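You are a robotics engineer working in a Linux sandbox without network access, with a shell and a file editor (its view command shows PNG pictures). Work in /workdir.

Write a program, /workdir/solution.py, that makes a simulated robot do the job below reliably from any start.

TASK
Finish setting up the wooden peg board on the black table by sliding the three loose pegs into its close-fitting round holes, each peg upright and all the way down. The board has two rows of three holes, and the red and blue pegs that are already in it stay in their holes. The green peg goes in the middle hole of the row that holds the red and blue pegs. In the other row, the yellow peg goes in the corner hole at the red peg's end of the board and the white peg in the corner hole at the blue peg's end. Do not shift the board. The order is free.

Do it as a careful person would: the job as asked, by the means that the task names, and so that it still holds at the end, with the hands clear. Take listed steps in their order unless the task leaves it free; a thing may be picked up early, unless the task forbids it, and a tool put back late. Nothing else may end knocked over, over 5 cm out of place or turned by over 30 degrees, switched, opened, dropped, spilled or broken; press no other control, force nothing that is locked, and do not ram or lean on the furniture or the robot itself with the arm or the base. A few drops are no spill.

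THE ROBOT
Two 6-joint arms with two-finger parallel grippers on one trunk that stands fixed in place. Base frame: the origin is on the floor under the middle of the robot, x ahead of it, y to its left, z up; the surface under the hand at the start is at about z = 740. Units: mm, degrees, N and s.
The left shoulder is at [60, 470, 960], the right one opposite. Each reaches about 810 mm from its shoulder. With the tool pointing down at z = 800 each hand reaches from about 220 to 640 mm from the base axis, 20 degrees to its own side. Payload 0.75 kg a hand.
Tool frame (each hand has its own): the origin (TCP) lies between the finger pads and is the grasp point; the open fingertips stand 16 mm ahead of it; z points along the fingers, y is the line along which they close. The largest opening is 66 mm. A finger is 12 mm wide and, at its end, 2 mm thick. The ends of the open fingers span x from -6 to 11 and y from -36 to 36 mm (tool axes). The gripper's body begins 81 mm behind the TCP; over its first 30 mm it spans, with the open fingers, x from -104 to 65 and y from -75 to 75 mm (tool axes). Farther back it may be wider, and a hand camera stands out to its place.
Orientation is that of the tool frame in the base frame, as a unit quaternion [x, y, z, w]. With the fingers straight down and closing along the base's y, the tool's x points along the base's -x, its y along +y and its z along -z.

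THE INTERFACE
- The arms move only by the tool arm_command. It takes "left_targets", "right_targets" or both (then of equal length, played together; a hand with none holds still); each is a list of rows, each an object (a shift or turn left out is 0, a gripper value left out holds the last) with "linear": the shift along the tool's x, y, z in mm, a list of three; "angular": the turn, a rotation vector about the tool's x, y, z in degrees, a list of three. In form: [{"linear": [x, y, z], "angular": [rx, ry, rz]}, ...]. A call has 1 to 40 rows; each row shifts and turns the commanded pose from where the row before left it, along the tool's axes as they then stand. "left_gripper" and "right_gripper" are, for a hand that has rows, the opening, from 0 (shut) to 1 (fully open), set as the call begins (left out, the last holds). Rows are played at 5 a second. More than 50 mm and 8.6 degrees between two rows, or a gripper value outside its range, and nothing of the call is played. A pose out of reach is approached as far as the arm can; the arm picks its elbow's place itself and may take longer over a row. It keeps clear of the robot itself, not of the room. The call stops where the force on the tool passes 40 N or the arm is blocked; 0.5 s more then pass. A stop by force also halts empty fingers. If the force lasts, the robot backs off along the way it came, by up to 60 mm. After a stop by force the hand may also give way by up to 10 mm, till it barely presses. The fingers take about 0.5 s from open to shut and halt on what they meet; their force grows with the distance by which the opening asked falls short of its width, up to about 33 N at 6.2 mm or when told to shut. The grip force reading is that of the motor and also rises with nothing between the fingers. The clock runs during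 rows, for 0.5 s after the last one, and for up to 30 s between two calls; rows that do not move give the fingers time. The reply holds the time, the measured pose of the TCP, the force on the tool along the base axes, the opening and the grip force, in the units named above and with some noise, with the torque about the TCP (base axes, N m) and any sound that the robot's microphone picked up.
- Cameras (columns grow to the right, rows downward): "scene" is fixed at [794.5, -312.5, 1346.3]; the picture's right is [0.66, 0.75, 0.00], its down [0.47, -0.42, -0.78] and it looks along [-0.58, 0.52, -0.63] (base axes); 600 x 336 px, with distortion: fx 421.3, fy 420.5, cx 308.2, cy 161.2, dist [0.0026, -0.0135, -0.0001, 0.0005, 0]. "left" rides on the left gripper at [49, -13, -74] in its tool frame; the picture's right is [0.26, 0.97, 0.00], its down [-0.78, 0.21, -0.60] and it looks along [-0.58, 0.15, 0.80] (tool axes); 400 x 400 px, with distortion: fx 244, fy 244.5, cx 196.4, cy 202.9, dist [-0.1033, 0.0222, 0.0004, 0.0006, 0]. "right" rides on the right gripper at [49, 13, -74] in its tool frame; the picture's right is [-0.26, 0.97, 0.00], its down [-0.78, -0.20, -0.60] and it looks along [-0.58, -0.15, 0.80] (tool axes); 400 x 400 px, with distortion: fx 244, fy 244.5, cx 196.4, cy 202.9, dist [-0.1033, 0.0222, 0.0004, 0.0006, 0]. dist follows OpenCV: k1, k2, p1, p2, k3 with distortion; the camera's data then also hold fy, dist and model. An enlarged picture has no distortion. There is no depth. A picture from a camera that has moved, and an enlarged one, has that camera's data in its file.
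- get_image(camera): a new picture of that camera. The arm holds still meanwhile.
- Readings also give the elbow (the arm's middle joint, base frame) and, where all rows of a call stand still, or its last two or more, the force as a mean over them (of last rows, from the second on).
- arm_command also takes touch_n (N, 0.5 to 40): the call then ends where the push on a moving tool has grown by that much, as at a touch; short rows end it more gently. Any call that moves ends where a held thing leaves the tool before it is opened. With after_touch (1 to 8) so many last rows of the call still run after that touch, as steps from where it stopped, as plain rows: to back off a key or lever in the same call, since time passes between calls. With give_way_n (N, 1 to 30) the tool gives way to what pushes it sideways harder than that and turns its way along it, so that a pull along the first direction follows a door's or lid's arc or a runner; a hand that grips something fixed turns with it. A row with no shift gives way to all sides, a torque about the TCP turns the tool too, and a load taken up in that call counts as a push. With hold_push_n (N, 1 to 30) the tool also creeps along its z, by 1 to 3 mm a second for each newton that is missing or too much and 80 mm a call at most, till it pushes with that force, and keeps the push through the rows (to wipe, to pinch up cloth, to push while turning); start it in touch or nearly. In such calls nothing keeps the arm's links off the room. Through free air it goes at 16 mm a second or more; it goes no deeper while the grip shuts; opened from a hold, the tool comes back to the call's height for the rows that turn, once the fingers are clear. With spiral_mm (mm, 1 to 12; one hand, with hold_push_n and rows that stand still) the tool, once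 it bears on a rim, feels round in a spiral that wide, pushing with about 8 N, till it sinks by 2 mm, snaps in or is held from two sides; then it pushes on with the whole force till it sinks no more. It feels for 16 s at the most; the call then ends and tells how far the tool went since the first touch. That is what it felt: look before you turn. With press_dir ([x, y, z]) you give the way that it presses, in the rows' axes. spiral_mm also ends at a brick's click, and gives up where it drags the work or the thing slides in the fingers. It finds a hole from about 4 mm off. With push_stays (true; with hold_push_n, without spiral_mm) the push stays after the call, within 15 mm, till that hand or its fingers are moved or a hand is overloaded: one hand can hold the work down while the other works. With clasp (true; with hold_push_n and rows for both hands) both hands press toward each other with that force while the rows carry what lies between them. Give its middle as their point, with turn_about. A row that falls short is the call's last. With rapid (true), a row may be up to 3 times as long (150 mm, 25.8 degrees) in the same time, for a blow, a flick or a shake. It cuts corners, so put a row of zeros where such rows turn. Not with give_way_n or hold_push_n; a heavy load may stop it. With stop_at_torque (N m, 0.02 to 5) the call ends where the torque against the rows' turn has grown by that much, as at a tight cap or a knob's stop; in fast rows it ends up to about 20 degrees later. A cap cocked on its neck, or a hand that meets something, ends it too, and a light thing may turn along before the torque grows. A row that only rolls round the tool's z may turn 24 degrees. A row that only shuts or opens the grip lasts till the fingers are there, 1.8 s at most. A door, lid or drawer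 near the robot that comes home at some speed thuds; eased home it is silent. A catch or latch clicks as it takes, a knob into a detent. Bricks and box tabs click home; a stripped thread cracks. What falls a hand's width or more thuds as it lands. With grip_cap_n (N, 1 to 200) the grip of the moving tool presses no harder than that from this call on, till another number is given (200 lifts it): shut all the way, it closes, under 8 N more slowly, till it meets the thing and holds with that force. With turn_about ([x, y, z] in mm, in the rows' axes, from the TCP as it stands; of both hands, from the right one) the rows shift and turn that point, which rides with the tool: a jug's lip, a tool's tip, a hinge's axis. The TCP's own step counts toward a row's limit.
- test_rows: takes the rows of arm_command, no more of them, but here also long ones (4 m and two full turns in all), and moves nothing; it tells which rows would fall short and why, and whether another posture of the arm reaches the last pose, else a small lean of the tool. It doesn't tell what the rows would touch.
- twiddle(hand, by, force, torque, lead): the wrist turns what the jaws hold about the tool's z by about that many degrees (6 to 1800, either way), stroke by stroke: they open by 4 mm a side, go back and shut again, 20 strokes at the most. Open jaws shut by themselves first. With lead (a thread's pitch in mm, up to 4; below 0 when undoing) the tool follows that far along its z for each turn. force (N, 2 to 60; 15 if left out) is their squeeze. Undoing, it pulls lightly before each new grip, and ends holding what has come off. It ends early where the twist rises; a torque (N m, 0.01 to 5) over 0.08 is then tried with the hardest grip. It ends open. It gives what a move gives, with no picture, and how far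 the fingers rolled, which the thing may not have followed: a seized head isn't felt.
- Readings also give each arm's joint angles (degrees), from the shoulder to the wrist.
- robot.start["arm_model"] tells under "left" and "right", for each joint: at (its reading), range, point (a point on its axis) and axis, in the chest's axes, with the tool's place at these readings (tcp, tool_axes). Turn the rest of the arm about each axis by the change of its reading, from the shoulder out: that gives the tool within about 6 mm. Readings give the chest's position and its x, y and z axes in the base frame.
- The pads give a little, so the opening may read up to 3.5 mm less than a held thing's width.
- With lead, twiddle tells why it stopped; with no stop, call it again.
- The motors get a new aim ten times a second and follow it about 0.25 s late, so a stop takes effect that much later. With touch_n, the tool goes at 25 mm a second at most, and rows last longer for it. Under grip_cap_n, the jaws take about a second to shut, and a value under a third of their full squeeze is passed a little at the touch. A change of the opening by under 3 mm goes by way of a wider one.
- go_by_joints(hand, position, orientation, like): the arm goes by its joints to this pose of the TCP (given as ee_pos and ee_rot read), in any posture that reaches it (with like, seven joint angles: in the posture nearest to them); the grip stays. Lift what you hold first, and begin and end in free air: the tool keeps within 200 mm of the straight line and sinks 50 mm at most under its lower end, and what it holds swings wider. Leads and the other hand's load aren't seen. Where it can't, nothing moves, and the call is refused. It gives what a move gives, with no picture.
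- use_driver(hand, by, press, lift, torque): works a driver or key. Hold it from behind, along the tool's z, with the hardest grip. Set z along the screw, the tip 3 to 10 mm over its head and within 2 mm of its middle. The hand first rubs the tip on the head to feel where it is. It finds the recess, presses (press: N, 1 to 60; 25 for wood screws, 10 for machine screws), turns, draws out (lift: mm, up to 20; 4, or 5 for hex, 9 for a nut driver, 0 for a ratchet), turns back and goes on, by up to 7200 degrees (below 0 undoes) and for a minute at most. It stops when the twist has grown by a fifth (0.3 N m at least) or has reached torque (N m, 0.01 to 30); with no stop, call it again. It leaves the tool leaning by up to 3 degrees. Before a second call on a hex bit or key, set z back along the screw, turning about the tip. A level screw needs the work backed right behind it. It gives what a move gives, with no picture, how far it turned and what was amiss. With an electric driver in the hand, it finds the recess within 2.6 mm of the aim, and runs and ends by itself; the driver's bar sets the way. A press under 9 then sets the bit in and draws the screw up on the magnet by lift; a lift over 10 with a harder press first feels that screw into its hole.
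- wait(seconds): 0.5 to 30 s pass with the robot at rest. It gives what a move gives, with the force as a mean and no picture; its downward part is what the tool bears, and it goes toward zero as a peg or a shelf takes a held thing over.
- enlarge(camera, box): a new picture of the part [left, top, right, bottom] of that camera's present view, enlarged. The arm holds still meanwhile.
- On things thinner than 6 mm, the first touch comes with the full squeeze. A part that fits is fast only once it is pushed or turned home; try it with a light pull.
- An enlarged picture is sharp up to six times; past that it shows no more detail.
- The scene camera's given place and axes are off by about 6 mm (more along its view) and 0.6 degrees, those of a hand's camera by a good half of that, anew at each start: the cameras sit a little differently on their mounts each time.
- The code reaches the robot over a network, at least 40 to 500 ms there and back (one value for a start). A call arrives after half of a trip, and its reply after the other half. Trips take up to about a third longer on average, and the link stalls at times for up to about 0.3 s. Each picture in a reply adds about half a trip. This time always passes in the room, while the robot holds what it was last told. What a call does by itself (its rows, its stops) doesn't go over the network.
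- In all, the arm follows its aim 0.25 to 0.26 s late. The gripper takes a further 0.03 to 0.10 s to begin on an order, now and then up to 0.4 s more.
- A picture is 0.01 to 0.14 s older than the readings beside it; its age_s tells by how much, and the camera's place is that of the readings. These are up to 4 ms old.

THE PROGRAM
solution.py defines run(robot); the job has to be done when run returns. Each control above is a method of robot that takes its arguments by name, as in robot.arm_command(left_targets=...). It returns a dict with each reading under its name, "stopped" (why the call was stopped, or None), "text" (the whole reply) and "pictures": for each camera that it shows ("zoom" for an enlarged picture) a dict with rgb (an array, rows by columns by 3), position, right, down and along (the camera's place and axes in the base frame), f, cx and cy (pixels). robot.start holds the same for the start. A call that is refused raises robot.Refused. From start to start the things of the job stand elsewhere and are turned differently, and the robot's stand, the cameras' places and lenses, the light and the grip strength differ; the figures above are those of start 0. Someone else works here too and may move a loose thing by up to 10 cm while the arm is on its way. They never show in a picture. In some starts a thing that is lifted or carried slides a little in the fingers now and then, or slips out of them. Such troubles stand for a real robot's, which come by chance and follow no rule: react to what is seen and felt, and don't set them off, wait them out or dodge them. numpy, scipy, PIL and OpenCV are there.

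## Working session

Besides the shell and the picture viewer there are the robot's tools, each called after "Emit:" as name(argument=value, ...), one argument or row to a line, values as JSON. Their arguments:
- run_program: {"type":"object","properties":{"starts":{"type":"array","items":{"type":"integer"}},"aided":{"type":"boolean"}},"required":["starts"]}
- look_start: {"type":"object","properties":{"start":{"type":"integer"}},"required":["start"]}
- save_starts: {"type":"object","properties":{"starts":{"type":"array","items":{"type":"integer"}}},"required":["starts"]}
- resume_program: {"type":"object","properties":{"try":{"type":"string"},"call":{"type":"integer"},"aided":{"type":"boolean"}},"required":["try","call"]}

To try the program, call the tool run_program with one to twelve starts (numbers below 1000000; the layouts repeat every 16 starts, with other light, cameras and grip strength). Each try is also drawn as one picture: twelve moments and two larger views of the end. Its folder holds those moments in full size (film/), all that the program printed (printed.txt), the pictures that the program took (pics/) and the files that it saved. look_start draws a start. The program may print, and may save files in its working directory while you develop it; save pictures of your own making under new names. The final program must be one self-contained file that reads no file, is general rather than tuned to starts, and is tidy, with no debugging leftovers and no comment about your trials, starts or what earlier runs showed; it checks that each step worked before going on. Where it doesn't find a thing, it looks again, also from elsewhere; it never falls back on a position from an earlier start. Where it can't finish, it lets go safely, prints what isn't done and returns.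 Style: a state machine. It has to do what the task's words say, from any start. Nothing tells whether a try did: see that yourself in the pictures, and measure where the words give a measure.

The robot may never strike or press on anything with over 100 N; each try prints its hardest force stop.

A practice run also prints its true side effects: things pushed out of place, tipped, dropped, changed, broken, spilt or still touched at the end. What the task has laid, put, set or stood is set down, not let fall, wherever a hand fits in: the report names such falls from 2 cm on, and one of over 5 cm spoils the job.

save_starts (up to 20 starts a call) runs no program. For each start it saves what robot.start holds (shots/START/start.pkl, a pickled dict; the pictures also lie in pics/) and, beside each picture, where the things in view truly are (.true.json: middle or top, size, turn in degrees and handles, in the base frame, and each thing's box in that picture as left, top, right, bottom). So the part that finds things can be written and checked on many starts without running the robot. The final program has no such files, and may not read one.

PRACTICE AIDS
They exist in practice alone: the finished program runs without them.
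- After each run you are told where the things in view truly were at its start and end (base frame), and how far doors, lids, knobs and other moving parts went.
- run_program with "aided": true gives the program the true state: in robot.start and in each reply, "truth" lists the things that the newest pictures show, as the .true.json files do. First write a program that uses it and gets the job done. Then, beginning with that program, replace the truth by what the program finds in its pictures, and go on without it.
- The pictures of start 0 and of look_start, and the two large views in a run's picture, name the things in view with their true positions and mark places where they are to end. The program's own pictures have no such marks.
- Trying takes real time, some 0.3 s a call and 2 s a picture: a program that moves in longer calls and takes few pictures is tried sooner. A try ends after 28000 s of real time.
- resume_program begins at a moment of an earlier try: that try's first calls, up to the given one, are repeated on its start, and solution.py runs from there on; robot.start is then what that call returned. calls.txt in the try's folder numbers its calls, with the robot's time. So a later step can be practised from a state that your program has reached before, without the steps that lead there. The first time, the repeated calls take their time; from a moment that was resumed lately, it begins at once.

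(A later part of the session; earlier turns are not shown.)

```bash
cd /workdir; cat src/1_vision.py
```

```text
# ---------------------------------------------------------------- vision

SPECK = np.ones((3, 3), np.uint8)
EDGE_NOISE = 1.0


class View:
    """A picture with its camera. A hand's view also has its tool pose and the fingers' opening."""

    def __init__(self, picture):
        self.rgb = picture["rgb"]
        self.smooth = cv2.GaussianBlur(self.rgb.astype(np.float32), (0, 0), 0.7)
        self.size = np.array(self.rgb.shape[1::-1])
        self.focal = np.array([picture["f"], picture.get("fy", picture["f"])], float)
        self.centre = np.array([picture["cx"], picture["cy"]], float)
        self.distortion = np.array(picture.get("dist", np.zeros(5)), float)
        self.camera = pose(squared_up([picture[axis] for axis in ("right", "down", "along")]), picture["position"])
        self.tool, self.opening = None, None
        self.masks = self._colour_masks()

    def _colour_masks(self):
        hue, saturation, value = cv2.split(cv2.cvtColor(self.smooth, cv2.COLOR_RGB2HSV))
        yellowness = (self.smooth[..., 1] - self.smooth[..., 2]) / np.maximum(value, 1)
        dull = (saturation < 0.25) & (value < 130)
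        table = np.median(self.smooth[dull], axis=0) + 1 if dull.any() else np.full(3, 50.0)
        balanced = cv2.cvtColor((self.smooth / table).astype(np.float32), cv2.COLOR_RGB2HSV)[..., 1]
        grey = np.minimum(saturation, balanced)
        lit = value > 30
        yellow = lit & (hue > 36) & (hue < 70) & (yellowness > 0.37)
        pale = grey < np.interp(value, [150, 235], [0.3, 0.16])
        ground = np.maximum(cv2.morphologyEx(value * pale, cv2.MORPH_OPEN, np.ones((71, 71), np.uint8)), table.max())
        timber = lit & (hue > 18) & (hue < 64) & ~pale & ~yellow
        glow = np.percentile(value[timber], 80) if timber.any() else 255
        return {"red": lit & ((hue < 14) | (hue > 345)) & (saturation > 0.35),
                "green": lit & (hue > 90) & (hue < 165) & (saturation > 0.27),
                "blue": lit & (hue > 195) & (hue < 240) & (saturation > 0.3),
                "yellow": yellow,
                "white": cv2.morphologyEx(np.uint8(pale & (value > 1.45 * ground)), cv2.MORPH_OPEN, SPECK) > 0,
                "wood": timber & (value > 0.6 * glow)}

    def project(self, points):
        local = apply(inv(self.camera), points)
        depth = np.maximum(local[..., 2], 1.0)
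        x, y = local[..., 0] / depth, local[..., 1] / depth
        k1, k2, p1, p2, k3 = self.distortion
        r = np.minimum(x * x + y * y, 2.5)
        gain = 1 + r * (k1 + r * (k2 + r * k3))
        bent = np.stack([x * gain + 2 * p1 * x * y + p2 * (r + 2 * x * x),
                         y * gain + 2 * p2 * x * y + p1 * (r + 2 * y * y)], -1)
        return bent * self.focal + self.centre

    def point_at(self, pixel, z):
        """Where the ray through a pixel meets the level z, or None."""
        plain = ((pixel - self.centre) / self.focal).reshape(1, 1, 2)
        ray = self.camera[:3, :3] @ [*cv2.undistortPoints(plain, np.eye(3), self.distortion).ravel(), 1]
        if ray[2] > -0.15:
            return None
        return self.camera[:3, 3] + ray * (z - self.camera[2, 3]) / ray[2]

    def scale_at(self, point):
        """Pixels per mm."""
        return self.focal[0] / max(apply(inv(self.camera), point)[2], 1.0)

    def contains(self, pixels):
        return np.all((pixels > 2) & (pixels < self.size - 3), axis=-1)

    def sample(self, image, pixels):
        pixels = np.atleast_2d(pixels.astype(np.float32))
        flat = pixels.ndim == 2
        values = cv2.remap(image.astype(np.float32, copy=False), pixels[None] if flat else pixels, None,
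                           cv2.INTER_LINEAR, borderMode=cv2.BORDER_REPLICATE)
        return values[0] if flat else values

    def normals(self, points, tangents):
        """The pixels of points on a curve, and the curve's normals there."""
        pixels = self.project(points)
        along = unit(self.project(points + 0.1 * unit(tangents)) - pixels)
        return pixels, along[:, ::-1] * [1, -1]

    def outline(self, corners, spacing):
        """Points and tangents on the outline of a convex body, about `spacing` pixels apart."""
        local = apply(inv(self.camera), corners)
        flat = local[:, :2] / np.maximum(local[:, 2:], 1.0) * self.focal
        loop = cv2.convexHull(flat.astype(np.float32), returnPoints=False).ravel()
        loop = np.append(loop, loop[0])
        run = np.append(0, np.cumsum(norm(np.diff(flat[loop], axis=0), axis=1)))
        at = np.linspace(0, run[-1], int(np.clip(run[-1] / spacing, 12, 400)), endpoint=False)
        side = np.searchsorted(run, at, side="right") - 1
        tangents = corners[loop[side + 1]] - corners[loop[side]]
        share = (at - run[side]) / (run[side + 1] - run[side])
        return corners[loop[side]] + share[:, None] * tangents, tangents

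    def cover(self, bodies, margin=0):
        """The pixels that convex bodies cover."""
        mask = np.zeros(self.rgb.shape[:2], np.uint8)
        for corners in bodies:
            polygon = np.clip(self.project(self.outline(corners, 3)[0]), -2000, 2000)
            cv2.fillPoly(mask, [np.round(polygon * 8).astype(np.int32)], 1, shift=3)
        return cv2.dilate(mask, np.ones((2 * margin + 1,) * 2, np.uint8)) > 0

    def finger_parts(self, corners):
        """Finger corners, placed on both fingers."""
        if self.tool is None:
            return []
        return [apply(self.tool, (corners + [0, self.opening / 2, 0]) * [1, side, 1]) for side in (1, -1)]

    def hidden(self, bodies=(), margin=3):
        return self.cover([*self.finger_parts(FINGER_BULK), *bodies], margin)


def find_mount_error(view):
    """How far the hand camera sits from its stated place (tool axes), judged by the fingers' edges."""
    points, tangents = [], []
    for corners in view.finger_parts(FINGER_CORNERS):
        for a, b, count in FINGER_EDGES:
            share = (np.arange(count)[:, None] + 0.5) / count
            points.append(corners[a] + share * (corners[b] - corners[a]))
            tangents.append(np.tile(corners[b] - corners[a], (count, 1)))
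    points = np.vstack(points)
    normals = view.normals(points, np.vstack(tangents))[1]
    shade = np.log(view.smooth.mean(axis=2) + 10)
    slope = np.dstack([cv2.Sobel(shade, -1, 1, 0), cv2.Sobel(shade, -1, 0, 1)]) / 8

    def scores(errors):
        pixels = view.project(points - errors[:, None])
        contrast = (view.sample(slope, pixels) * normals).sum(-1) * view.contains(pixels)
        return np.abs(np.clip(contrast, -0.03, 0.03).reshape(len(errors), -1, 8).mean(2)).mean(1)

    best = np.zeros(3)
    for reach, step in ((9.0, 0.6), (0.8, 0.2)):
        across = span(reach, step)
        errors = best + grid(across, across, span(1.7 * reach, 2.5 * step)) @ view.camera[:3, :3].T
        best = errors[np.concatenate([scores(part) for part in np.array_split(errors, 20)]).argmax()]
    return view.tool[:3, :3].T @ best


def find_pegs(view, colour, level=TABLE_Z, seated=False):
    """Patches of a colour that have a peg's size and shape: (match, pose) for each way that a peg could
    stand or lie on that level, the best first."""
    mask = cv2.morphologyEx(view.masks[colour].astype(np.uint8), cv2.MORPH_CLOSE, SPECK)
    count, labels, stats, centres = cv2.connectedComponentsWithStats(mask)
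    visible = ~view.hidden(margin=0)
    if seated:
        body, postures = SEATED_PEG, [(np.eye(3), PEG_LENGTH / 2 - HOLE_DEPTH)]
    else:
        body, postures = PEG, [(np.eye(3), PEG_LENGTH / 2)]
        postures += [(turn_onto(UP, heading(a)), PEG_RADIUS) for a in range(0, 180, 15)]
    found = []
    for label in range(1, count):
        rough = view.point_at(centres[label], level + PEG_RADIUS)
        if rough is None or not 150 < stats[label, cv2.CC_STAT_AREA] / view.scale_at(rough) ** 2 < 4000:
            continue
        patch, fits = labels == label, []
        for rotation, height in postures:
            aim = centres[label]
            for _ in range(2):
                middle = view.point_at(aim, level + height)
                if middle is None:
                    break
                frame = placing(rotation, PEG_MIDDLE, middle)
                shape = view.cover([apply(frame, body)]) & visible
                if not shape.any():
                    break
                aim = aim + centres[label] - np.argwhere(shape).mean(0)[::-1]
            else:
                fits.append(((shape & patch).sum() / (shape | patch).sum(), frame))
        found += [fit for fit in fits if fit[0] > 0.2]
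    return sorted(found, key=lambda fit: -fit[0])


def steepest(profiles, offsets):
    """Where each profile peaks, finer than its samples, and how high."""
    rows = np.arange(len(profiles))
    top = np.clip(profiles.argmax(1), 1, profiles.shape[1] - 2)
    before, peak, after = (profiles[rows, top + k] for k in (-1, 0, 1))
    rest = np.clip(0.5 * (before - after) / np.minimum(before - 2 * peak + after, -1e-6), -1, 1)
    return offsets[top] + rest * (offsets[1] - offsets[0]), peak


def edge_profiles(view, image, pixels, normals, reach):
    """How the image changes along the normals, within `reach` of the pixels."""
    offsets = span(np.ceil(reach) + 0.5, 0.5)
    values = view.sample(image, pixels[:, None] + offsets[:, None] * normals[:, None])
    return values[:, 2:] - values[:, :-2], offsets[1:-1]


def fit_pose(view, frame, points, normals, targets, weights, tolerance, prior):
    """Move a frame till its points lie on the edges found. The prior is (a pose, a point of it, how far
    that may be off in mm and degrees). Returns the frame with the misses, in pixels."""
    anchor, point, doubt = prior
    stiffness = np.repeat(EDGE_NOISE / np.array(doubt), 3) ** 2

    def stepped(step):
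        pivot = apply(frame, point)
        return placing(turn(step[3:]), pivot, pivot + step[:3]) @ frame

    def misses(step):
        return ((view.project(apply(stepped(step), points)) - targets) * normals).sum(1)

    for _ in range(3):
        miss = misses(np.zeros(6))
        slopes = np.column_stack([(misses(0.01 * axis) - miss) / 0.01 for axis in np.eye(6)])
        trust = weights / (1 + (miss / tolerance) ** 2) ** 2
        pull = stiffness * difference(anchor, frame, point) - slopes.T @ (trust * miss)
        frame = stepped(np.linalg.solve(slopes.T @ (slopes * trust[:, None]) + np.diag(stiffness), pull))
    return frame, misses(np.zeros(6))


def peg_edges(view, frame, start):
    """Points, tangents and weights, in the peg's frame, of the edges that the camera sees from `start` mm
    up: the two sides, the rim of an end that faces it, and the near arc of one that faces away."""
    eye = apply(inv(frame), view.camera[:3, 3])
    distance, edges = norm(eye[:2]), []
    half = np.degrees(np.arccos(PEG_RADIUS / distance)) if distance > 1.5 * PEG_RADIUS else 0
    inset = PEG_CHAMFER / 2
    for z, faces in ((start + inset, eye[2] < start), (PEG_LENGTH - inset, eye[2] > PEG_LENGTH)):
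        for angle in np.arange(-176, 180, 8):
            outward, near = heading(bearing(eye) + angle), abs(angle) < half
            if faces or near:
                edges.append(((PEG_RADIUS - inset) * outward + z * UP, np.cross(UP, outward), 0.4 if faces and near else 1))
    for angle, z in itertools.product((-half, half) if half else (), np.arange(start + 2, PEG_LENGTH - 1, 1.5)):
        edges.append((PEG_RADIUS * heading(bearing(eye) + angle) + z * UP, UP, 1))
    return [np.array(part, float) for part in zip(*edges)]


def variants(frame, pivot, shifts, turns):
    """The frame shifted in each of these ways, and then turned about the pivot in each of those."""
    moved = np.tile(frame, (len(shifts), 1, 1))
    moved[:, :3, 3] += shifts
    return np.vstack([placing(turn(vector), pivot, pivot) @ moved for vector in turns])


def around(view, frame, reach):
    """Poses near that of a peg which stands or lies on something."""
    centre = apply(frame, PEG_MIDDLE)
    across = span(reach, 1.2 / view.scale_at(centre))
    sight = (view.camera[:3, 3] - centre) / (view.camera[2, 3] - centre[2])
    shifts = grid(across, across, span(reach, reach / 2)) @ np.array([[1, 0, 0], [0, 1, 0], sight])
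    return variants(frame, centre, shifts, np.outer([0] if frame[2, 2] > 0.7 else span(9, 3), UP))


def in_fingers(view, frame, slide, swing):
    """Poses that a held peg takes as it slides and swings between the fingers."""
    closing = view.tool[:3, 1]
    shifts = grid(span(slide, 0.7), span(1.2, 0.4)) @ np.array([frame[:3, 2], closing])
    return variants(frame, apply(view.tool, PINCH), shifts, np.outer(span(swing, 1.5), closing))


def fit_peg(view, colour, frame, trials, doubt, others=(), start=0.0):
    """The best of the trial poses around `frame`, refined on the peg's edges. Returns it with the share
    of the edges that agrees."""
    shade = np.log(view.smooth + 20)
    clear = 1 - view.hidden(others).astype(np.float32)
    core = grid([0], [0], np.linspace(start + 3, PEG_LENGTH - 12, 16))
    points, tangents, weights = peg_edges(view, frame, start)
    normals = view.normals(apply(frame, points), tangents @ frame[:3, :3].T)[1]

    def seen(poses, local):
        pixels = view.project(local @ poses[:, :3, :3].transpose(0, 2, 1) + poses[:, None, :3, 3])
        return pixels, view.contains(pixels) * view.sample(clear, pixels)

    def colouring(poses):
        pixels, shown = seen(poses, core)
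        return (view.sample(view.masks[colour], pixels) * shown).sum(1) / (shown.sum(1) + 1)

    def scores(poses):
        pixels, shown = seen(poses, points)
        contrast = norm(view.sample(shade, pixels + normals) - view.sample(shade, pixels - normals), axis=-1)
        return ((np.minimum(contrast / 0.3, 1) - 0.4) * shown * weights).mean(1) + 0.3 * colouring(poses)

    parts = np.array_split(trials, 1 + len(trials) // 2000)
    frame = trials[np.concatenate([scores(part) for part in parts]).argmax()]
    prior = (frame, HOLD_HEIGHT * UP, doubt)
    for search in (3, 2, 2, 1):
        points, tangents, weights = peg_edges(view, frame, start)
        pixels, normals = view.normals(apply(frame, points), tangents @ frame[:3, :3].T)
        weights = weights * seen(frame[None], points)[1][0]
        change, offsets = edge_profiles(view, view.smooth, pixels, normals, search)
        offset, strength = steepest(norm(change, axis=2), offsets)
        sharp = strength > 2 + 0.03 * view.sample(view.smooth, pixels).mean(1)
        frame, miss = fit_pose(view, frame, points, normals, pixels + offset[:, None] * normals, weights * sharp,
                               max(search / 2.5, 0.6), prior)
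    agreement = weights @ (sharp & (np.abs(miss) < 0.7)) / max(weights.sum(), 0.3 * len(weights))
    return frame, agreement * min(1, 2 * colouring(frame[None])[0])


def in_front(view, bodies, frame):
    """The bodies that are nearer to the camera than a peg."""
    eye = view.camera[:2, 3]
    return [body for body in bodies if norm(body.mean(0)[:2] - eye) < norm(apply(frame, PEG_MIDDLE)[:2] - eye)]


def standing_bodies(board, filled):
    return [apply(board.seat(name), SEATED_PEG) for name in filled]


def match_board(view, board, filled, others=(), reach=36.0):
    """Shift and turn the board till its colours match the picture. Returns it with the match (at most 1)."""
    holes = np.array([board.hole(name) for name in HOLE_OF])
    top = grid(span(45, 9), span(70, 10), [0.0])
    top = top[norm(top[:, None] - holes, axis=2).min(1) > HOLE_RADIUS + 3]
    spot = np.vstack([np.zeros(3), ring(6, 9)])
    pits = np.vstack([board.hole(name) + spot for name in HOLE_OF if name not in filled])
    border = np.vstack([grid([-55, 55], span(70, 7), [0, -BOARD_HEIGHT]),
                        grid(span(49, 7), [-80, 80], [0, -BOARD_HEIGHT])])
    around = view.project(apply(board.frame, border))
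    border = border[view.sample(view.cover([apply(board.frame, BOARD)], 1), around) < 0.5]
    hidden = view.hidden(others)
    behind_pegs = view.cover(standing_bodies(board, filled), 1)
    wood = np.where(hidden, 0, 2.0 * view.masks["wood"] - 1).astype(np.float32)
    tests = []
    for points, image in ((top, wood), (pits, -2 * wood), (border, -wood)):
        tests.append((points[view.sample(behind_pegs, view.project(apply(board.frame, points))) < 0.5], image))
    for name in FIXED:
        tests.append((board.hole(name) + grid([0], [0], np.arange(8, 40, 4)), 3.0 * view.masks[name]))
    tests = [(points, image.astype(np.float32)) for points, image in tests if len(points)]

    def scores(frame, shifts):
        total, possible = 0.0, 0.0
        for points, image in tests:
            pixels = view.project(apply(frame, points) + shifts[:, None])
            shown = view.contains(pixels) * (1 - view.sample(hidden, pixels))
            total = total + (view.sample(image, pixels) * shown).sum(1)
            possible = possible + shown.sum(1) * np.abs(image).max()
        return total, possible

    frame, match = board.frame, 0.0
    for extent, step, rise, yaw in ((reach, 4.0, 8.0, 6.0), (4.5, 1.5, 3.0, 2.0)):
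        shifts = grid(span(extent, step), span(extent, step), span(rise, rise))
        trials = []
        for angle in span(yaw, yaw):
            turned = frame @ pose(turn(angle * UP))
            total, possible = scores(turned, shifts)
            quality = total / (possible + 40)
            trials.append((quality.max(), shifted(turned, shifts[quality.argmax()])))
        match, frame = max(trials, key=lambda trial: trial[0])
    return board.moved(frame), match


def find_board(view, filled):
    """The board anywhere in the picture, by way of its red and blue pegs, or None."""
    level = TABLE_Z + BOARD_HEIGHT
    reds, blues = (find_pegs(view, colour, level, seated=True)[:3] for colour in FIXED)
    best, best_match = None, 0.45
    for (_, red), (_, blue), side in itertools.product(reds, blues, (1, -1)):
        row = red[:3, 3] - blue[:3, 3]
        if abs(norm(row) - 2 * HOLE_PITCH) > 20:
            continue
        rotation = turn((bearing(side * row) - 90) * UP)
        middle = (red[:3, 3] + blue[:3, 3]) / 2 + HOLE_DEPTH * UP
        guess = Board(placing(rotation, np.array([HOLE_PITCH / 2, 0, 0]), middle), side)
        board, match = match_board(view, guess, filled, reach=8.0)
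        if match > best_match:
            best, best_match = board, match
    if best is None:
        return None
    centre = view.point_at(view.project(best.frame[:3, 3]), level)
    return best.moved(pose(best.frame[:3, :3], centre))


def fit_board(view, board, filled, others, doubt):
    """Refine the board's pose on the rims of its open holes and on its top edges. Returns it with the
    share of the rims that agrees."""
    circle = ring(1, 48)
    open_holes = [board.hole(name) for name in HOLE_OF if name not in filled]
    points = [hole + HOLE_RADIUS * circle for hole in open_holes]
    tangents = [np.cross(UP, circle)] * len(open_holes)
    on_rim = len(open_holes) * len(circle)
    eye = apply(inv(board.frame), view.camera[:3, 3])
    for outward in ring(1, 4):
        along = np.cross(outward, UP)
        distance, length = np.abs(outward[:2]) @ BOARD_HALF, np.abs(along[:2]) @ BOARD_HALF
        if eye @ outward < distance - 5:
            points.append(outward * distance - BOARD_BEVEL * UP + span(length - 6, 3)[:, None] * along)
            tangents.append(np.tile(along, (len(points[-1]), 1)))
    points, tangents = np.vstack(points), np.vstack(tangents)
    rim = np.arange(len(points)) < on_rim
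    brightness = view.smooth[..., :2].mean(axis=2)
    frame, agreement = board.frame, 0.0
    scale = min(view.scale_at(frame[:3, 3]), view.focal[0] / 100)
    for search in [scale * mm for mm in (4, 4, 2.5, 1.5)] + [2, 2]:
        search = max(search, 2)
        pixels, normals = view.normals(apply(frame, points), tangents @ frame[:3, :3].T)
        hidden = view.hidden([*standing_bodies(board.moved(frame), filled), *others], int(search / 2) + 3)
        shown = view.contains(pixels) & (view.sample(hidden, pixels) < 0.5)
        if (shown & rim).sum() < 18:
            return board, 0.0
        change, offsets = edge_profiles(view, brightness, pixels, normals, search)
        offset, strength = steepest(-change, offsets)
        weights = shown * (strength > 6) * np.where(rim, 1.0, 0.4)
        targets = pixels + offset[:, None] * normals
        frame, miss = fit_pose(view, frame, points, normals, targets, weights, max(search / 2.5, 0.7),
                               (board.frame, ORIGIN, doubt))
        agreement = np.mean(((weights > 0) & (np.abs(miss) < 1.0))[shown & rim])
    return board.moved(frame), agreement


def is_seated(view, board, colour, filled):
    """Whether the view shows that peg upright and all the way down in its hole."""
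    seat = board.seat(colour)
    others = in_front(view, standing_bodies(board, [name for name in filled if name != colour]), seat)
    frame, agreement = fit_peg(view, colour, seat, around(view, seat, 2.0), (2.0, 2.0), others, HOLE_DEPTH)
    top = PEG_LENGTH * UP
    return agreement > 0.4 and norm(apply(frame, top) - apply(seat, top)) < 6
```

```bash
cd /workdir; cat src/2_arm.py src/3_layout.py
```

```text
# ---------------------------------------------------------------- arm

class Interrupted(Exception):
    """A move was refused or stopped."""


class Chain:
    """One arm's kinematics: waist, shoulder, elbow, forearm roll, wrist pitch and wrist roll."""

    JOINTS = [0, 1, 3, 4, 5, 6]

    def __init__(self, start, side):
        model = start["arm_model"][side]
        chest = pose(squared_up(start["chest axes"]), start["chest position"])
        self.rest = np.array(model["at"])[self.JOINTS]
        self.limits = np.array(model["range"])[self.JOINTS]
        self.points = apply(chest, np.array(model["point"])[self.JOINTS])
        self.axes = unit(np.array(model["axis"])[self.JOINTS] @ chest[:3, :3].T)
        self.tool = chest @ pose(squared_up(model["tool_axes"]), model["tcp"])
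        self.shoulder, elbow, self.wrist = self.points[[1, 2, 4]]
        self.length = norm(elbow - self.shoulder) + norm(self.wrist - elbow)
        self.wrist_in_tool = apply(inv(self.tool), self.wrist)

    def forward(self, joints, point=ORIGIN):
        """The tool's pose, and how one of its points shifts and it turns for a degree of each joint."""
        frame, axes, pivots = np.eye(4), np.zeros((6, 3)), np.zeros((6, 3))
        for i, change in enumerate(joints - self.rest):
            axes[i], pivots[i] = frame[:3, :3] @ self.axes[i], apply(frame, self.points[i])
            frame = frame @ placing(turn(change * self.axes[i]), self.points[i], self.points[i])
        tool = frame @ self.tool
        return tool, np.hstack([np.radians(np.cross(axes, apply(tool, point) - pivots)), axes]).T

    def solve(self, tool, joints):
        """The joint angles for a pose, sought from `joints` on."""
        for _ in range(30):
            here, slopes = self.forward(joints, self.wrist_in_tool)
            error = difference(tool, here, self.wrist_in_tool)
            if norm(error) < 0.01:
                break
            step = np.linalg.solve(slopes.T @ slopes + 1e-3 * np.eye(6), slopes.T @ error)
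            joints = joints + step * min(1, 25 / np.abs(step).max())
        return joints

    def spare_reach(self, tool):
        return self.length - norm(apply(tool, self.wrist_in_tool) - self.shoulder)

    def posture(self, tool):
        """Joint angles for a pose, with the wrist well bent and no joint near its limit, or None."""
        if self.spare_reach(tool) < 2:
            return None
        swing = bearing(apply(tool, self.wrist_in_tool) - self.shoulder) - bearing(self.wrist - self.shoulder)
        waist = self.rest[0] + wrapped(swing)
        joints = self.solve(tool, np.array([waist, 35, 50, 0, 80, wrapped(waist - bearing(tool[:3, 1]) + 90)]))
        joints[[3, 5]] = wrapped(joints[[3, 5]])
        inside = np.all((joints > self.limits[:, 0] + 4) & (joints < self.limits[:, 1] - 4))
        reached = norm(difference(tool, self.forward(joints)[0])) < 0.5
        return joints if inside and reached and joints[4] > 20 and abs(joints[3]) < 120 else None


class Arm:
    """An arm whose soft joints stay put till their aim has crossed a play, and whose hand truly points
    a few degrees off its reading. Poses given to it and taken from it are the corrected ones."""

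    PLAY = np.array([0.17, 1.0, 0.45, 0.1, 0.15, 0.15])
    WEIGHTS = np.array([1.0, 1.0, 0.4, 0.7, 0.7, 0.2])
    MOST_LEAD = 7.0
    STILL = {"linear": [0.0, 0.0, 0.0]}

    def __init__(self, robot, side):
        self.robot, self.side = robot, side
        self.chain = Chain(robot.start, side)
        self.twist, self.rise = np.eye(4), 0.0
        self._read(robot.start)
        self.aim, self.slack = self.joints.copy(), np.zeros(6)
        view = View(robot.start["pictures"][side])
        view.tool, view.opening = self.reading, FULL_OPENING
        self.stated_mount = inv(self.reading) @ view.camera
        self.mount = shifted(self.stated_mount, find_mount_error(view))

    def _read(self, reply):
        rotation = Rotation.from_quat(reply[f"{self.side}_ee_rot"]).as_matrix()
        self.reading = pose(rotation, reply[f"{self.side}_ee_pos"])
        self.joints = self.chain.solve(self.reading, np.array(reply[f"{self.side}_joint angles"])[Chain.JOINTS])
        self.opening = reply[f"{self.side}_grip_width"]

    def corrected(self, reading):
        return shifted(reading @ self.twist, self.rise * UP)

    def as_read(self, tool):
        return shifted(tool, -self.rise * UP) @ inv(self.twist)

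    @property
    def tool(self):
        return self.corrected(self.reading)

    def look(self):
        view = View(self.robot.get_image(camera=self.side)["pictures"][self.side])
        view.tool, view.opening = self.corrected(view.camera @ inv(self.stated_mount)), self.opening
        view.camera = view.tool @ self.mount
        return view

    def level(self, view, frame, z):
        """Learn the hand's error from a frame in the view that truly is upright and at height z.
        Corrects the view, and returns the corrected frame."""
        reading, seen = self.as_read(view.tool), inv(view.tool) @ frame
        rotation = view.tool[:3, :3]
        self.twist = self.twist @ pose(rotation.T @ turn_onto(frame[:3, 2], UP) @ rotation)
        self.rise += z - (self.corrected(reading) @ seen)[2, 3]
        view.tool = self.corrected(reading)
        view.camera = view.tool @ self.mount
        return view.tool @ seen

    def _play(self, aims, still=1, **options):
        """Lead the aim through these joint angles."""
        path = [self.aim]
        for aim in aims:
            change = difference(self.chain.forward(aim)[0], self.chain.forward(path[-1])[0])
            count = int(max(norm(change[:3]) / 42, norm(change[3:]) / 7.2)) + 1
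            path += list(np.linspace(path[-1], aim, count + 1)[1:])
        tools = [self.chain.forward(aim)[0] for aim in path]
        if self.chain.spare_reach(tools[-1]) < 4:
            raise Interrupted("the goal is out of reach")
        steps = [inv(a) @ b for a, b in zip(tools, tools[1:])]
        rows = [{"linear": step[:3, 3].tolist(), "angular": turn_vector(step[:3, :3]).tolist()} for step in steps]
        rows += [self.STILL] * still
        before = self.aim - self.joints
        for first in range(0, len(rows), 40):
            try:
                reply = self.robot.arm_command(**{f"{self.side}_targets": rows[first:first + 40]}, **options)
            except self.robot.Refused as refusal:
                raise Interrupted(str(refusal)) from refusal
            self._read(reply)
            if reply["stopped"]:
                self.aim, self.slack = self.joints.copy(), np.zeros(6)
                raise Interrupted(reply["stopped"])
        self.aim = path[-1]
        self.slack = np.clip(self.slack + self.aim - self.joints - before, -self.PLAY, self.PLAY)

    def set_opening(self, width):
        self._play([], still=4, **{f"{self.side}_gripper": width / FULL_OPENING})

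    def travel(self, goal, point=ORIGIN, stride=25.0):
        """Bring a point of the tool straight to its place in the goal, `stride` mm a row at most."""
        goal = self.as_read(goal)
        if self.chain.spare_reach(goal) < 6:
            raise Interrupted("the goal is out of reach")
        last = self.chain.posture(goal)
        last = self.chain.solve(goal, self.joints) if last is None else last
        start, end = apply(self.reading, point), apply(goal, point)
        swing = norm(turn_vector(goal[:3, :3] @ self.reading[:3, :3].T)) + np.abs(last - self.joints).max()
        count = int(np.ceil(max(norm(end - start) / stride, swing / 7, 1)))
        joints, slack, aims = self.joints, self.slack, []
        for share in np.arange(1, count + 1) / count:
            between = self.joints + share * (last - self.joints)
            rotation = self.chain.forward(between)[0][:3, :3]
            following = self.chain.solve(placing(rotation, point, start + share * (end - start)), between)
            slack = np.clip(slack + 4 * (following - joints), -self.PLAY, self.PLAY)
            joints = following
            aims.append(self.aim + joints - self.joints + slack - self.slack)
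        self._play(aims)

    def nudge(self, goal, point=ORIGIN, weights=WEIGHTS):
        """One small step toward the goal. A large joint is left alone where the wrist can do nearly as
        well, all the more if it would have to cross its play."""
        slopes = self.chain.forward(self.joints, point)[1]
        error = weights * difference(goal, self.tool, point)
        levers = norm(slopes[:3], axis=0)
        choices = []
        for large in itertools.product((False, True), repeat=3):
            used, step = np.array([*large, True, True, True]), np.zeros(6)
            step[used] = np.linalg.lstsq((weights[:, None] * slopes)[:, used], error, rcond=0.005)[0]
            crossing = np.where(np.abs(step) > 0.03, np.sign(step) * self.PLAY - self.slack, 0)
            effort = (0.15 + 0.06 * np.abs(crossing) * levers)[:3][used[:3]]
            miss = error - weights * (slopes @ step)
            choices.append((miss @ miss + effort @ effort, step + crossing))
        step = min(choices, key=lambda choice: choice[0])[1]
        aim = self.aim + step * min(1, 4 / max(np.abs(step).max(), 1e-9))
        self._play([np.clip(aim, self.joints - self.MOST_LEAD, self.joints + self.MOST_LEAD)])

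    def settle(self, goal, point=ORIGIN, across=1.0, height=3.0):
        """Step toward the goal till the point is that near to its place. Tells whether it is."""
        for _ in range(10):
            error = difference(goal, self.tool, point)
            if norm(error[:2]) < across and abs(error[2]) < height and norm(error[3:]) < 2:
                return True
            self.nudge(goal, point)
        return False

    def rise_by(self, height, point=ORIGIN):
        """Go straight up, gently till the shoulder has taken up its play."""
        start = self.tool
        for _ in range(8):
            risen = (self.tool - start)[2, 3]
            if risen > 3:
                break
            self.nudge(shifted(start, (risen + 5) * UP), point, np.array([1, 1, 1, 1, 1, 0.3]))
        if height > (self.tool - start)[2, 3] + 2:
            self.travel(shifted(start, height * UP), point, stride=12)

    def lower(self, goal, point, beyond):
        """Go down the vertical through the goal, in short steps, till the tool is held up or `beyond` mm
        below it. Returns how far above the goal it ended."""
        def above():
            return -difference(goal, self.tool, point)[2]

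        step, held = 3.0, 0
        while above() > -beyond and held < (2 if above() < 5 else 3):
            before = above()
            self.nudge(shifted(goal, (before - step) * UP), point, np.array([1, 1, 1, 0.7, 0.7, 0.2]))
            held = held + 1 if before - above() < step / 3 else 0
        return above()

    def ease_off(self):
        """Take the shoulder's push away without moving it."""
        self._play([self.aim - [0, self.PLAY[1], 0, 0, 0, 0]])


# ---------------------------------------------------------------- what stands where, and how to get at it

def middle(frame):
    return apply(frame, PEG_MIDDLE)


def stands(frame):
    return abs(frame[2, 2]) > 0.7


def resting(frame):
    """A measured peg, set exactly upright or exactly level."""
    if stands(frame):
        return placing(np.eye(3), PEG_MIDDLE, middle(frame))
    return placing(tool_rotation(bearing(frame[:3, 2]), 90), PEG_MIDDLE, middle(frame))


def grip_at(lean):
    """A peg's pose in the tool frame, when it is held near its top by a tool of that lean."""
    return inv(placing(tool_rotation(0, lean), PINCH, HOLD_HEIGHT * UP))


def other_way_up(frame):
    return frame @ pose(turn([0, 180, 0]), PEG_LENGTH * UP)


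class Layout:
    """The board, the pegs in it, and the loose pegs as last seen."""

    def __init__(self):
        self.board, self.seated, self.loose = None, list(FIXED), {}

    def missing(self):
        return [colour for colour in LOOSE if colour not in self.seated]

    def pegs(self, but=None):
        return ([self.board.seat(name) for name in self.seated]
                + [frame for colour, frame in self.loose.items() if colour != but])

    def level_at(self, point):
        on_board = self.board is not None and self.board.distance(point) == 0
        return TABLE_Z + BOARD_HEIGHT * on_board

    def candidates(self, view, colour):
        """Poses in which the view may show that peg, on the table or on the board, the best first."""
        found = [(match + 0.2 * stands(frame), frame)
                 for level in (TABLE_Z, TABLE_Z + BOARD_HEIGHT) for match, frame in find_pegs(view, colour, level)
                 if match > 0.4 and self.level_at(middle(frame)) == level
                 and np.all((WORK_AREA[0] < middle(frame)[:2]) & (middle(frame)[:2] < WORK_AREA[1]))]
        return [frame for _, frame in sorted(found, key=lambda fit: -fit[0])]

    def clearance(self, tool, opening, colour):
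        """The gap between a hand and everything but that peg."""
        finger = FINGER_POINTS + [0, opening / 2, 0]
        points = np.vstack([apply(tool, finger), apply(tool, finger * [1, -1, 1]), apply(tool, PALM_POINTS) - 8 * UP])
        if points[:, 2].min() < TABLE_Z - 4:
            return 0.0
        gaps = [norm(np.maximum(points[:, [0, 2]] - SHELF_EDGE, 0), axis=1),
                self.board.distance(points[points[:, 2] < TABLE_Z + BOARD_HEIGHT - 4])]
        for frame in self.pegs(but=colour):
            local = apply(inv(frame), points) - PEG_MIDDLE
            outside = np.column_stack([norm(local[:, :2], axis=1), np.abs(local[:, 2])]) - [PEG_RADIUS, PEG_LENGTH / 2]
            gaps.append(norm(np.maximum(outside, 0), axis=1))
        return np.concatenate(gaps).min()

    def best_tool(self, chain, colour, frame, grip, opening):
        """The cost and the pose of the best way to hold a peg at `frame` with that grip."""
        options = []
        for spin in range(0, 360, 10 if stands(frame) else 180):
            tool = frame @ pose(turn(spin * UP)) @ inv(grip)
            spare = chain.spare_reach(tool)
            if spare > LEAST_SPARE_REACH and tool[2, 2] < 0:
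                gap = self.clearance(tool, opening, colour)
                askew = abs(wrapped(bearing(tool[:3, 1]) - 90 - bearing(tool[:3, 3] - chain.shoulder)))
                if gap > 1.5:
                    options.append((0.15 * max(0, 70 - spare) + max(0, 11 - gap) + 0.06 * askew, tool))
        options.sort(key=lambda option: option[0])
        return next((option for option in options if chain.posture(option[1]) is not None), (np.inf, None))

    def route(self, start, goal, colour):
        """A way for a hanging peg, round the other pegs: its corners, from start to goal."""
        posts = np.array([middle(frame) for frame in self.pegs(but=colour)]) * [1, 1, 0] + goal[2] * UP
        nodes = np.vstack([start, goal, *(post + ring(1.15 * ROUTE_GAP, 10) for post in posts)])
        share = np.linspace(0, 1, 24)[:, None]
        lines = nodes[:, None, None] + share * (nodes[None, :, None] - nodes[:, None, None])
        gaps = np.min([norm(lines - post, axis=-1) for post in posts], axis=0)
        crowding = (np.maximum(ROUTE_GAP - gaps, 0) ** 2).mean(-1)
        costs = norm(nodes[:, None] - nodes, axis=-1) * (1 + crowding / 10) + 8
        towards = shortest_path(costs, indices=1, return_predecessors=True)[1]
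        way = [0]
        while way[-1] != 1:
            way.append(towards[way[-1]])
        return nodes[way]
```

```bash
cd /workdir; cat src/4_job.py; cat dev/tail.py dev/extra.py dev/lib.py
```

```text
# ---------------------------------------------------------------- the job

class Job:
    """The state machine. Each state does one step, checks it and returns the next state."""

    def __init__(self, robot):
        self.robot = robot
        self.arms = [Arm(robot, side) for side in ("left", "right")]
        self.layout = Layout()
        self.scene_error = np.zeros(3)
        self.surveys, self.attempts = 0, dict.fromkeys(LOOSE, 0)
        self.mirages, self.spots = [], []
        self.arm, self.inspector, self.colour = None, None, None
        self.grip, self.tool, self.spot = None, None, None
        self.steps = 0

    def run(self):
        state, mishaps = self.survey, 0
        for _ in range(MOST_STATES):
            try:
                state = state()
            except Interrupted as reason:
                print(f"A move was cut short: {reason}")
                state, mishaps = self.recover, mishaps + 1
            if state is None or mishaps > MOST_MISHAPS:
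                break

    # ------------------------------------------------------------ states

    def survey(self):
        """With the arms out of the way, find the board and the loose pegs."""
        self.surveys += 1
        if self.surveys > 10:
            return self.finish
        for arm in self.arms:
            self.park(arm)
        layout = self.layout
        layout.loose, board = {}, None
        for view in self.overviews():
            board = board or find_board(view, layout.seated)
            layout.board = board or layout.board
            self.note_pegs(view, [colour for colour in layout.missing() if colour not in layout.loose])
            if board and len(layout.loose) == len(layout.missing()):
                break
        if layout.board is None:
            return self.survey
        self.arm = max(self.arms, key=lambda arm: arm.chain.spare_reach(self.board_lookout(arm)))
        return self.inspect

    def inspect(self):
        """Measure the board from above, and see which pegs are home."""
        arm, layout = self.arm, self.layout
        self.take_turn(arm)
        arm.travel(self.board_lookout(arm))
        view = arm.look()
        if not self.see_board(view):
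            return self.survey
        layout.seated = [*FIXED, *(colour for colour in LOOSE if is_seated(view, layout.board, colour, layout.seated))]
        layout.loose = {colour: frame for colour, frame in layout.loose.items() if colour not in layout.seated}
        self.inspector = arm
        self.check_scene()
        return self.choose

    def choose(self):
        """Take the next peg for which there is a way."""
        layout = self.layout
        wanted = [colour for colour in layout.missing() if self.attempts[colour] < 8]
        if not wanted:
            return self.finish
        for colour in wanted:
            plan = colour in layout.loose and (self.direct_plan(colour, layout.loose[colour]) or self.relay_plan(colour))
            if plan:
                self.colour, (_, self.arm, self.grip, self.tool) = colour, plan
                return self.approach if self.arm is self.inspector else self.inspect
        return self.survey

    def approach(self):
        """Come down on the peg along the fingers, looking at it on the way."""
        arm, colour = self.arm, self.colour
        self.attempts[colour] += 1
        arm.set_opening(PICK_OPENING)
        for back, allowed in ((115, 35), (50, 10), (0, 5)):
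            goal = self.tool @ pose(position=-back * UP)
            arm.travel(goal, stride=25 if back > 50 else 12)
            arm.settle(goal, across=1.0 if back == 0 else 4.0, height=3.0 if back == 0 else 6.0)
            expected = self.tool @ self.grip
            frame = self.see_peg(arm.look(), expected, near=back < 100)
            if frame is None:
                self.mirages.append((colour, middle(expected)))
                return self.survey
            self.layout.loose[colour] = frame
            if norm(middle(frame) - middle(expected)) > allowed or angle_between(frame[:3, 2], expected[:3, 2]) > 20:
                self.withdraw(arm)
                return self.choose
            self.tool = self.holding(frame, self.tool)
        return self.grasp

    def grasp(self):
        arm = self.arm
        arm.settle(self.tool, across=1.0, height=2.5)
        self.grip = inv(arm.tool) @ self.layout.loose[self.colour]
        self.grip[1, 3] -= middle(self.grip)[1]
        arm.set_opening(0)
        if not self.gripping():
            return self.recover
        frame = self.layout.loose.pop(self.colour)
        if stands(frame) and self.layout.level_at(frame[:3, 3]) == TABLE_Z:
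            self.spots.append(frame[:3, 3])
        return self.lift

    def lift(self):
        """Raise the peg, see how it sits in the fingers, and decide where it can go like that."""
        arm, layout = self.arm, self.layout
        peg = arm.tool @ self.grip
        arm.rise_by((CARRY_Z if stands(peg) else TURNING_Z) - peg[2, 3], self.grip[:3, 3])
        if not self.watch():
            return self.recover
        self.steps, self.spot, self.tool = 0, None, None
        if angle_between(self.grip[:3, 2], -UP) < LEANS[-1] + 8:
            seat = layout.board.seat(self.colour)
            self.tool = layout.best_tool(arm.chain, self.colour, seat, self.grip, PLACE_OPENING)[1]
        if self.tool is None:
            _, self.spot, self.tool = self.best_spot(arm, self.colour, self.grip, peg)
        return self.recover if self.tool is None else self.carry

    def carry(self):
        """One leg of the way, low over the table and round the other pegs."""
        arm, foot = self.arm, self.grip[:3, 3]
        peg = arm.tool @ self.grip
        place = self.layout.board.mouth(self.colour) if self.spot is None else self.spot
        place = np.append(place[:2], CARRY_Z)
        final = self.holding(pose(position=place), self.tool)
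        self.steps += 1
        if self.steps > 20:
            return self.recover
        if not stands(peg):
            arm.travel(shifted(final, (TURNING_Z - CARRY_Z - PEG_LENGTH / 2) * UP), middle(self.grip), stride=12)
        elif norm(place[:2] - peg[:2, 3]) < 6:
            self.steps = 0
            return self.align if self.spot is None else self.set_down
        else:
            way = self.layout.route(np.append(peg[:2, 3], CARRY_Z), place, self.colour)
            legs = norm(np.diff(way, axis=0), axis=1)
            length = min(legs[0], 70.0)
            turning = turn(difference(final, arm.tool)[3:] * length / legs.sum())
            goal = placing(turning @ arm.tool[:3, :3], foot, way[0] + (way[1] - way[0]) * length / legs[0])
            arm.travel(goal, foot, stride=12)
            arm.settle(goal, foot, across=4.0, height=4.0)
        return self.carry if self.watch() else self.recover

    def align(self):
        """Bring the peg's foot just over the hole, till the camera finds no more to correct."""
        arm = self.arm
        for _ in range(6):
            goal = self.holding(pose(position=self.layout.board.mouth(self.colour) + HOVER_GAP * UP), arm.tool)
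            arm.settle(goal, self.grip[:3, 3], across=0.4, height=2.5)
            if not self.watch():
                return self.recover
            peg = arm.tool @ self.grip
            miss = peg[:3, 3] - self.layout.board.mouth(self.colour)
            if norm(miss[:2]) > 12:
                return self.lift
            if self.board_seen and norm(miss[:2]) < 0.8 and angle_between(peg[:3, 2], UP) < 2.5:
                break
        return self.insert

    def insert(self):
        """Lower the peg till it bears on something: the hole's bottom, or else its rim."""
        arm, foot = self.arm, self.grip[:3, 3]
        short = arm.lower(self.holding(self.layout.board.seat(self.colour), arm.tool), foot, beyond=5.0)
        if short < 4:
            self.layout.seated.append(self.colour)
            return self.release
        self.steps += 1
        arm.rise_by(HOLE_DEPTH + 2 * HOVER_GAP - short, foot)
        return self.align if self.steps < 8 else self.recover

    def set_down(self):
        """Stand the peg on the table, to take it anew from there."""
        arm, foot = self.arm, self.grip[:3, 3]
        goal = self.holding(pose(position=self.spot), arm.tool)
        arm.settle(shifted(goal, 15 * UP), foot, across=3.0, height=5.0)
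        arm.lower(goal, foot, beyond=12.0)
        self.layout.loose[self.colour] = pose(position=self.spot)
        return self.release

    def release(self):
        arm = self.arm
        arm.ease_off()
        arm.set_opening(PLACE_OPENING)
        self.withdraw(arm)
        return self.inspect

    def recover(self):
        """After a mishap: put down what is still held, let go, back away and look anew."""
        arm = self.arm
        if arm is not None:
            if self.gripping():
                arm.lower(shifted(arm.tool, (TABLE_Z - (arm.tool @ self.grip)[2, 3]) * UP), ORIGIN, beyond=10.0)
                arm.ease_off()
            arm.set_opening(PLACE_OPENING)
            self.withdraw(arm)
        return self.survey

    def finish(self):
        for arm in self.arms:
            self.park(arm)
        for colour in self.layout.missing():
            print(f"Not done: the {colour} peg is not in its hole.")
        return None

    # ------------------------------------------------------------ moving

    def withdraw(self, arm):
        height = FREE_Z - arm.tool[2, 3]
        if height > 5:
            arm.rise_by(height)

    def park(self, arm):
        place = arm.chain.shoulder * [0, 0.96, 0] + [330, 0, 1000]
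        if norm(arm.tool[:3, 3] - place) > 40:
            self.withdraw(arm)
            arm.travel(pose(tool_rotation(0, 0), place))

    def take_turn(self, arm):
        for other in self.arms:
            if other is not arm:
                self.park(other)

    def board_lookout(self, arm):
        centre = self.layout.board.frame[:3, 3]
        for lean in range(5, 50, 5):
            tool = placing(tool_rotation(bearing(centre - arm.chain.shoulder), lean), np.array([-20, 0, 150]), centre)
            if arm.chain.spare_reach(tool) > 30:
                break
        return tool

    def holding(self, frame, like):
        """The tool pose, turned as little as can be from `like`, that has the gripped peg at `frame`."""
        rotation = turn_onto(like[:3, :3] @ self.grip[:3, 2], frame[:3, 2]) @ like[:3, :3]
        return placing(rotation, self.grip[:3, 3], frame[:3, 3])

    def gripping(self):
        return 13 < self.arm.opening < 23

    # ------------------------------------------------------------ planning

    def direct_plan(self, colour, frame):
        """(cost, arm, grip, tool pose) to take a standing peg so that it can go straight into its hole."""
        layout, plans = self.layout, []
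        for arm, lean in itertools.product(self.arms, LEANS if stands(frame) else ()):
            grip = grip_at(lean)
            taking, tool = layout.best_tool(arm.chain, colour, frame, grip, PICK_OPENING)
            if tool is not None:
                putting = layout.best_tool(arm.chain, colour, layout.board.seat(colour), grip, PLACE_OPENING)[0]
                plans.append((0.5 * taking + putting + 0.25 * lean, arm, grip, tool))
        return cheapest(plans)

    def relay_plan(self, colour):
        """(cost, arm, grip, tool pose) to take a peg so that it can be stood in a better place."""
        frame, plans = self.layout.loose[colour], []
        ends = [frame] if stands(frame) else [frame, other_way_up(frame)]
        for arm, end, lean in itertools.product(self.arms, ends, (15, 30, 45, 55) if stands(frame) else (55, 65)):
            grip = grip_at(lean)
            taking, tool = self.layout.best_tool(arm.chain, colour, end, grip, PICK_OPENING)
            if tool is not None:
                plans.append((taking + self.best_spot(arm, colour, grip, frame)[0] + 0.1 * lean, arm, grip, tool))
        return cheapest(plans)

    def best_spot(self, arm, colour, grip, origin):
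        return np.inf, None, None

    # ------------------------------------------------------------ looking

    def scene(self):
        view = View(self.robot.get_image(camera="scene")["pictures"]["scene"])
        view.camera = shifted(view.camera, -self.scene_error)
        return view

    def overviews(self):
        """The scene camera's view, then the hand cameras' from several places."""
        yield self.scene()
        for arm in self.arms:
            self.take_turn(arm)
            side = np.sign(arm.chain.shoulder[1])
            for x, y in ((290, 260), (290, 20), (470, 120), (470, 300)):
                arm.travel(pose(tool_rotation(0, 0), [x, side * y, 980]))
                yield arm.look()

    def note_pegs(self, view, colours):
        for colour in colours:
            for frame in self.layout.candidates(view, colour):
                if sum(name == colour and norm(place - middle(frame)) < 30 for name, place in self.mirages) < 2:
                    self.layout.loose[colour] = frame
                    break

    def check_scene(self):
        """Learn the scene camera's error from the measured board, and renew the loose pegs' places."""
        view = self.scene()
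        board = find_board(view, self.layout.seated)
        if board is not None:
            error = (board.frame - self.layout.board.frame)[:3, 3] * [1, 1, 0]
            self.scene_error += error
            view.camera = shifted(view.camera, -error)
        self.note_pegs(view, self.layout.missing())

    def see_board(self, view, others=(), fresh=False):
        """Measure the board in a hand's view. Tells whether it was there."""
        layout = self.layout
        board, match = match_board(view, layout.board, layout.seated, others, reach=12.0 if fresh else 36.0)
        if match < 0.5:
            board, fresh = find_board(view, layout.seated), False
        if board is None:
            return False
        fresh = bool(fresh and norm((board.frame - layout.board.frame)[:3, 3]) < 8)
        guesses = [(layout.board, (2.0, 0.5))] * fresh + [(board, (6.0, 3.0))]
        for guess, doubt in guesses:
            board, agreement = fit_board(view, guess, layout.seated, others, doubt)
            if agreement > 0.7 and angle_between(board.frame[:3, 2], UP) < 10:
                layout.board = board.moved(self.arm.level(view, board.frame, TABLE_Z + BOARD_HEIGHT))
                return True
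        return False

    def see_peg(self, view, expected, near):
        """The pose of the chosen peg in a hand's view, or None."""
        others = [apply(frame, PEG) for frame in self.layout.pegs(but=self.colour)]
        guesses = [expected] * near + self.layout.candidates(view, self.colour)[:4]
        fits = [fit_peg(view, self.colour, guess, around(view, guess, 6.0), (5.0, 2.0), in_front(view, others, guess))
                for guess in guesses]
        frame, agreement = max(fits, key=lambda fit: fit[1], default=(None, 0))
        if agreement < 0.5:
            return None
        return resting(other_way_up(frame) if frame[:3, 2] @ expected[:3, 2] < 0 and not stands(frame) else frame)

    def watch(self):
        """Measure the peg in the fingers, and the board if it is in view. Tells whether the peg is there."""
        if not self.gripping():
            return False
        view = self.arm.look()
        peg = view.tool @ self.grip
        frame, agreement = fit_peg(view, self.colour, peg, in_fingers(view, peg, 28.0, 45.0), (1.5, 3.0))
        if agreement > 0.45:
            self.grip = inv(view.tool) @ frame
        near = self.layout.board.distance(peg[:3, 3]) < 80
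        self.board_seen = near and self.see_board(view, [apply(view.tool @ self.grip, PEG)], fresh=True)
        return True


def cheapest(plans):
    return min((plan for plan in plans if plan[0] < np.inf), key=lambda plan: plan[0], default=None)


def run(robot):
    Job(robot).run()


# ======== development hooks
import pickle as _pk, time as _tm, traceback as _tb
np.set_printoptions(suppress=True, linewidth=220, precision=1)
_LOG = []; _T = [0.0]; _CUR = [None]; _LINES = []
def _say(*a):
    _LINES.append(f"[{_T[0]:.0f}] " + " ".join(str(x) for x in a))
def _vd(v):
    if not hasattr(v, "_id"):
        v._id = len(_LOG); _LOG.append(("view", dict(rgb=v.rgb, focal=v.focal, centre=v.centre, dist=v.distortion, camera=v.camera.copy(), tool=None if v.tool is None else v.tool.copy(), opening=v.opening)))
    return v._id
def _plain(x):
    if isinstance(x, Board): return ("Board", x.frame.copy(), x.red_side)
    if isinstance(x, (list, tuple)): return [_plain(y) for y in x]
    return x.copy() if isinstance(x, np.ndarray) else x
def _wrapf(name, fmt):
    f = globals()[name]
    def g(view, *a, **k):
        i = _vd(view); cam = view.camera.copy(); pa = _plain([None if isinstance(x, np.ndarray) and x.ndim == 3 else x for x in a]); r = f(view, *a, **k)
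        _LOG.append((name, dict(view=i, camera=cam, args=pa, kw=k, res=_plain(r), state=_CUR[0], t=_T[0])))
        _say("   ", name, f"v{i}", fmt(a, r)); return r
    globals()[name] = g
_wrapf("fit_peg", lambda a, r: f"{a[0]} {r[0][:3,3]} d{r[0][:3,3]-a[1][:3,3]} ax{np.degrees(r[0][:2,2])} ag {r[1]:.2f}")
_wrapf("fit_board", lambda a, r: f"{r[0].frame[:3,3]} n{np.degrees(r[0].frame[:2,2])} yaw {bearing(r[0].frame[:3,0]):.1f} ag {r[1]:.2f}")
_wrapf("find_board", lambda a, r: None if r is None else r.frame[:3, 3])
def _wraps(name):
    f = getattr(Job, name)
    def g(self):
        _CUR[0] = name
        _say(name, self.colour, self.arm and self.arm.side, "" if self.arm is None else f"tcp {self.arm.tool[:3,3]} w {self.arm.opening}", "" if self.grip is None else f"grip {self.grip[:3,3]} {angle_between(self.grip[:3,2],-UP):.1f}")
        if name in ("insert", "release") and self.spot is None:
            peg = self.arm.tool @ self.grip
            _say("    foot-mouth", peg[:3, 3] - self.layout.board.mouth(self.colour), "tilt", np.degrees(peg[:2, 2]))
            for extra in _EXTRA: extra(self, name)
        if name == "choose": _say("    loose", {c: (middle(f).round().tolist(), "up" if stands(f) else "LYING") for c, f in self.layout.loose.items()}, self.layout.seated[2:])
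        if len(_STATES) > 250: raise RuntimeError("DEV STATE LIMIT")
        _STATES.append(name); return f(self)
    g.__name__ = name; setattr(Job, name, g)
_STATES = []; _EXTRA = []
for _n in [n for n in "survey inspect choose approach grasp lift carry align insert set_down release recover finish turn_up nudge_free".split() if hasattr(Job, n)]: _wraps(_n)
class _Robot:
    def __init__(s, r): s._r = r; s.start = r.start; s.Refused = r.Refused; s.n = 0; s.np = 0; s.t0 = _tm.time()
    def __getattr__(s, name):
        f = getattr(s._r, name)
        def g(**k):
            s.n += 1
            if s.n > 700 or _tm.time() - s.t0 > 700: raise RuntimeError("DEV LIMIT")
            try: rep = f(**k)
            except s.Refused as e:
                _say("REFUSED", s.n, e); _LOG.append(("refused", dict(kw=k))); raise
            _T[0] = rep.get("t", _T[0]); s.np += bool(rep.get("pictures"))
            _LOG.append(("call", dict(name=name, kw=k, n=s.n, state=_CUR[0], rep={a: b for a, b in rep.items() if a not in ("pictures",)})))
            if rep.get("stopped"): _say("STOPPED", s.n, rep["stopped"])
            return rep
        return g
_run = run
def run(robot):
    r = _Robot(robot); t0 = _tm.time()
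    try: _run(r)
    except Exception: print(_tb.format_exc()[-1500:])
    _pk.dump(_LOG, open("log.pkl", "wb")); open("trace.txt", "w").write("\n".join(_LINES) + "\n")
    short = dict(survey="S", inspect="i", choose="", approach="A", grasp="G", lift="L", carry="c", align="a", insert="I", set_down="D", release="R ", recover="!!", finish="F")
    print("".join(short.get(x, x) for x in _STATES), f"| calls {r.n} pics {r.np} t {_T[0]:.0f} real {_tm.time()-t0:.0f}")
def _ex(job, name):
    if name == "release":
        v = job.arm.look(); _vd(v)
        p = v.tool @ job.grip
        fr, ag = fit_peg(v, job.colour, p, in_fingers(v, p, 4.2, 3.0), (1.5, 3.0), (), HOLE_DEPTH)
        _say("    seated: peg-seat", fr[:3, 3] - job.layout.board.seat(job.colour)[:3, 3], "F", _LOG[-4][1].get("rep", {}).get(job.arm.side + "_ft_force") if _LOG[-4][0] == "call" else "")
_EXTRA.append(_ex)
import os;os.environ['OMP_NUM_THREADS']='1';os.environ['OPENBLAS_NUM_THREADS']='1'
import glob,pickle,json,time,sys
exec(''.join(open(f).read() for f in sorted(glob.glob('/workdir/src/*.py'))))
np.set_printoptions(suppress=True,linewidth=200,precision=2)
def overlay(v,pts_list,box,k=4,gain=1.0,gamma=1.0):
    l,t,r,b=box;im=(255*np.clip(v.rgb[t:b,l:r]/255.*gain,0,1)**gamma).astype(np.uint8);im=cv2.resize(im,None,fx=k,fy=k,interpolation=cv2.INTER_CUBIC)
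    for pts,col in pts_list:
        for p in v.project(pts): cv2.circle(im,tuple(np.round(((p-[l,t]+.5)*k-.5)*8).astype(int)),7,col,-1,cv2.LINE_AA,3)
    return im
def save(ims,cols=99,f='/workdir/dev/b.png'):
    ims=list(ims);cols=min(cols,len(ims));ims+=[ims[0]*0]*(-len(ims)%cols)
    cv2.imwrite(f,np.vstack([np.hstack(ims[i:i+cols]) for i in range(0,len(ims),cols)])[...,::-1])
```

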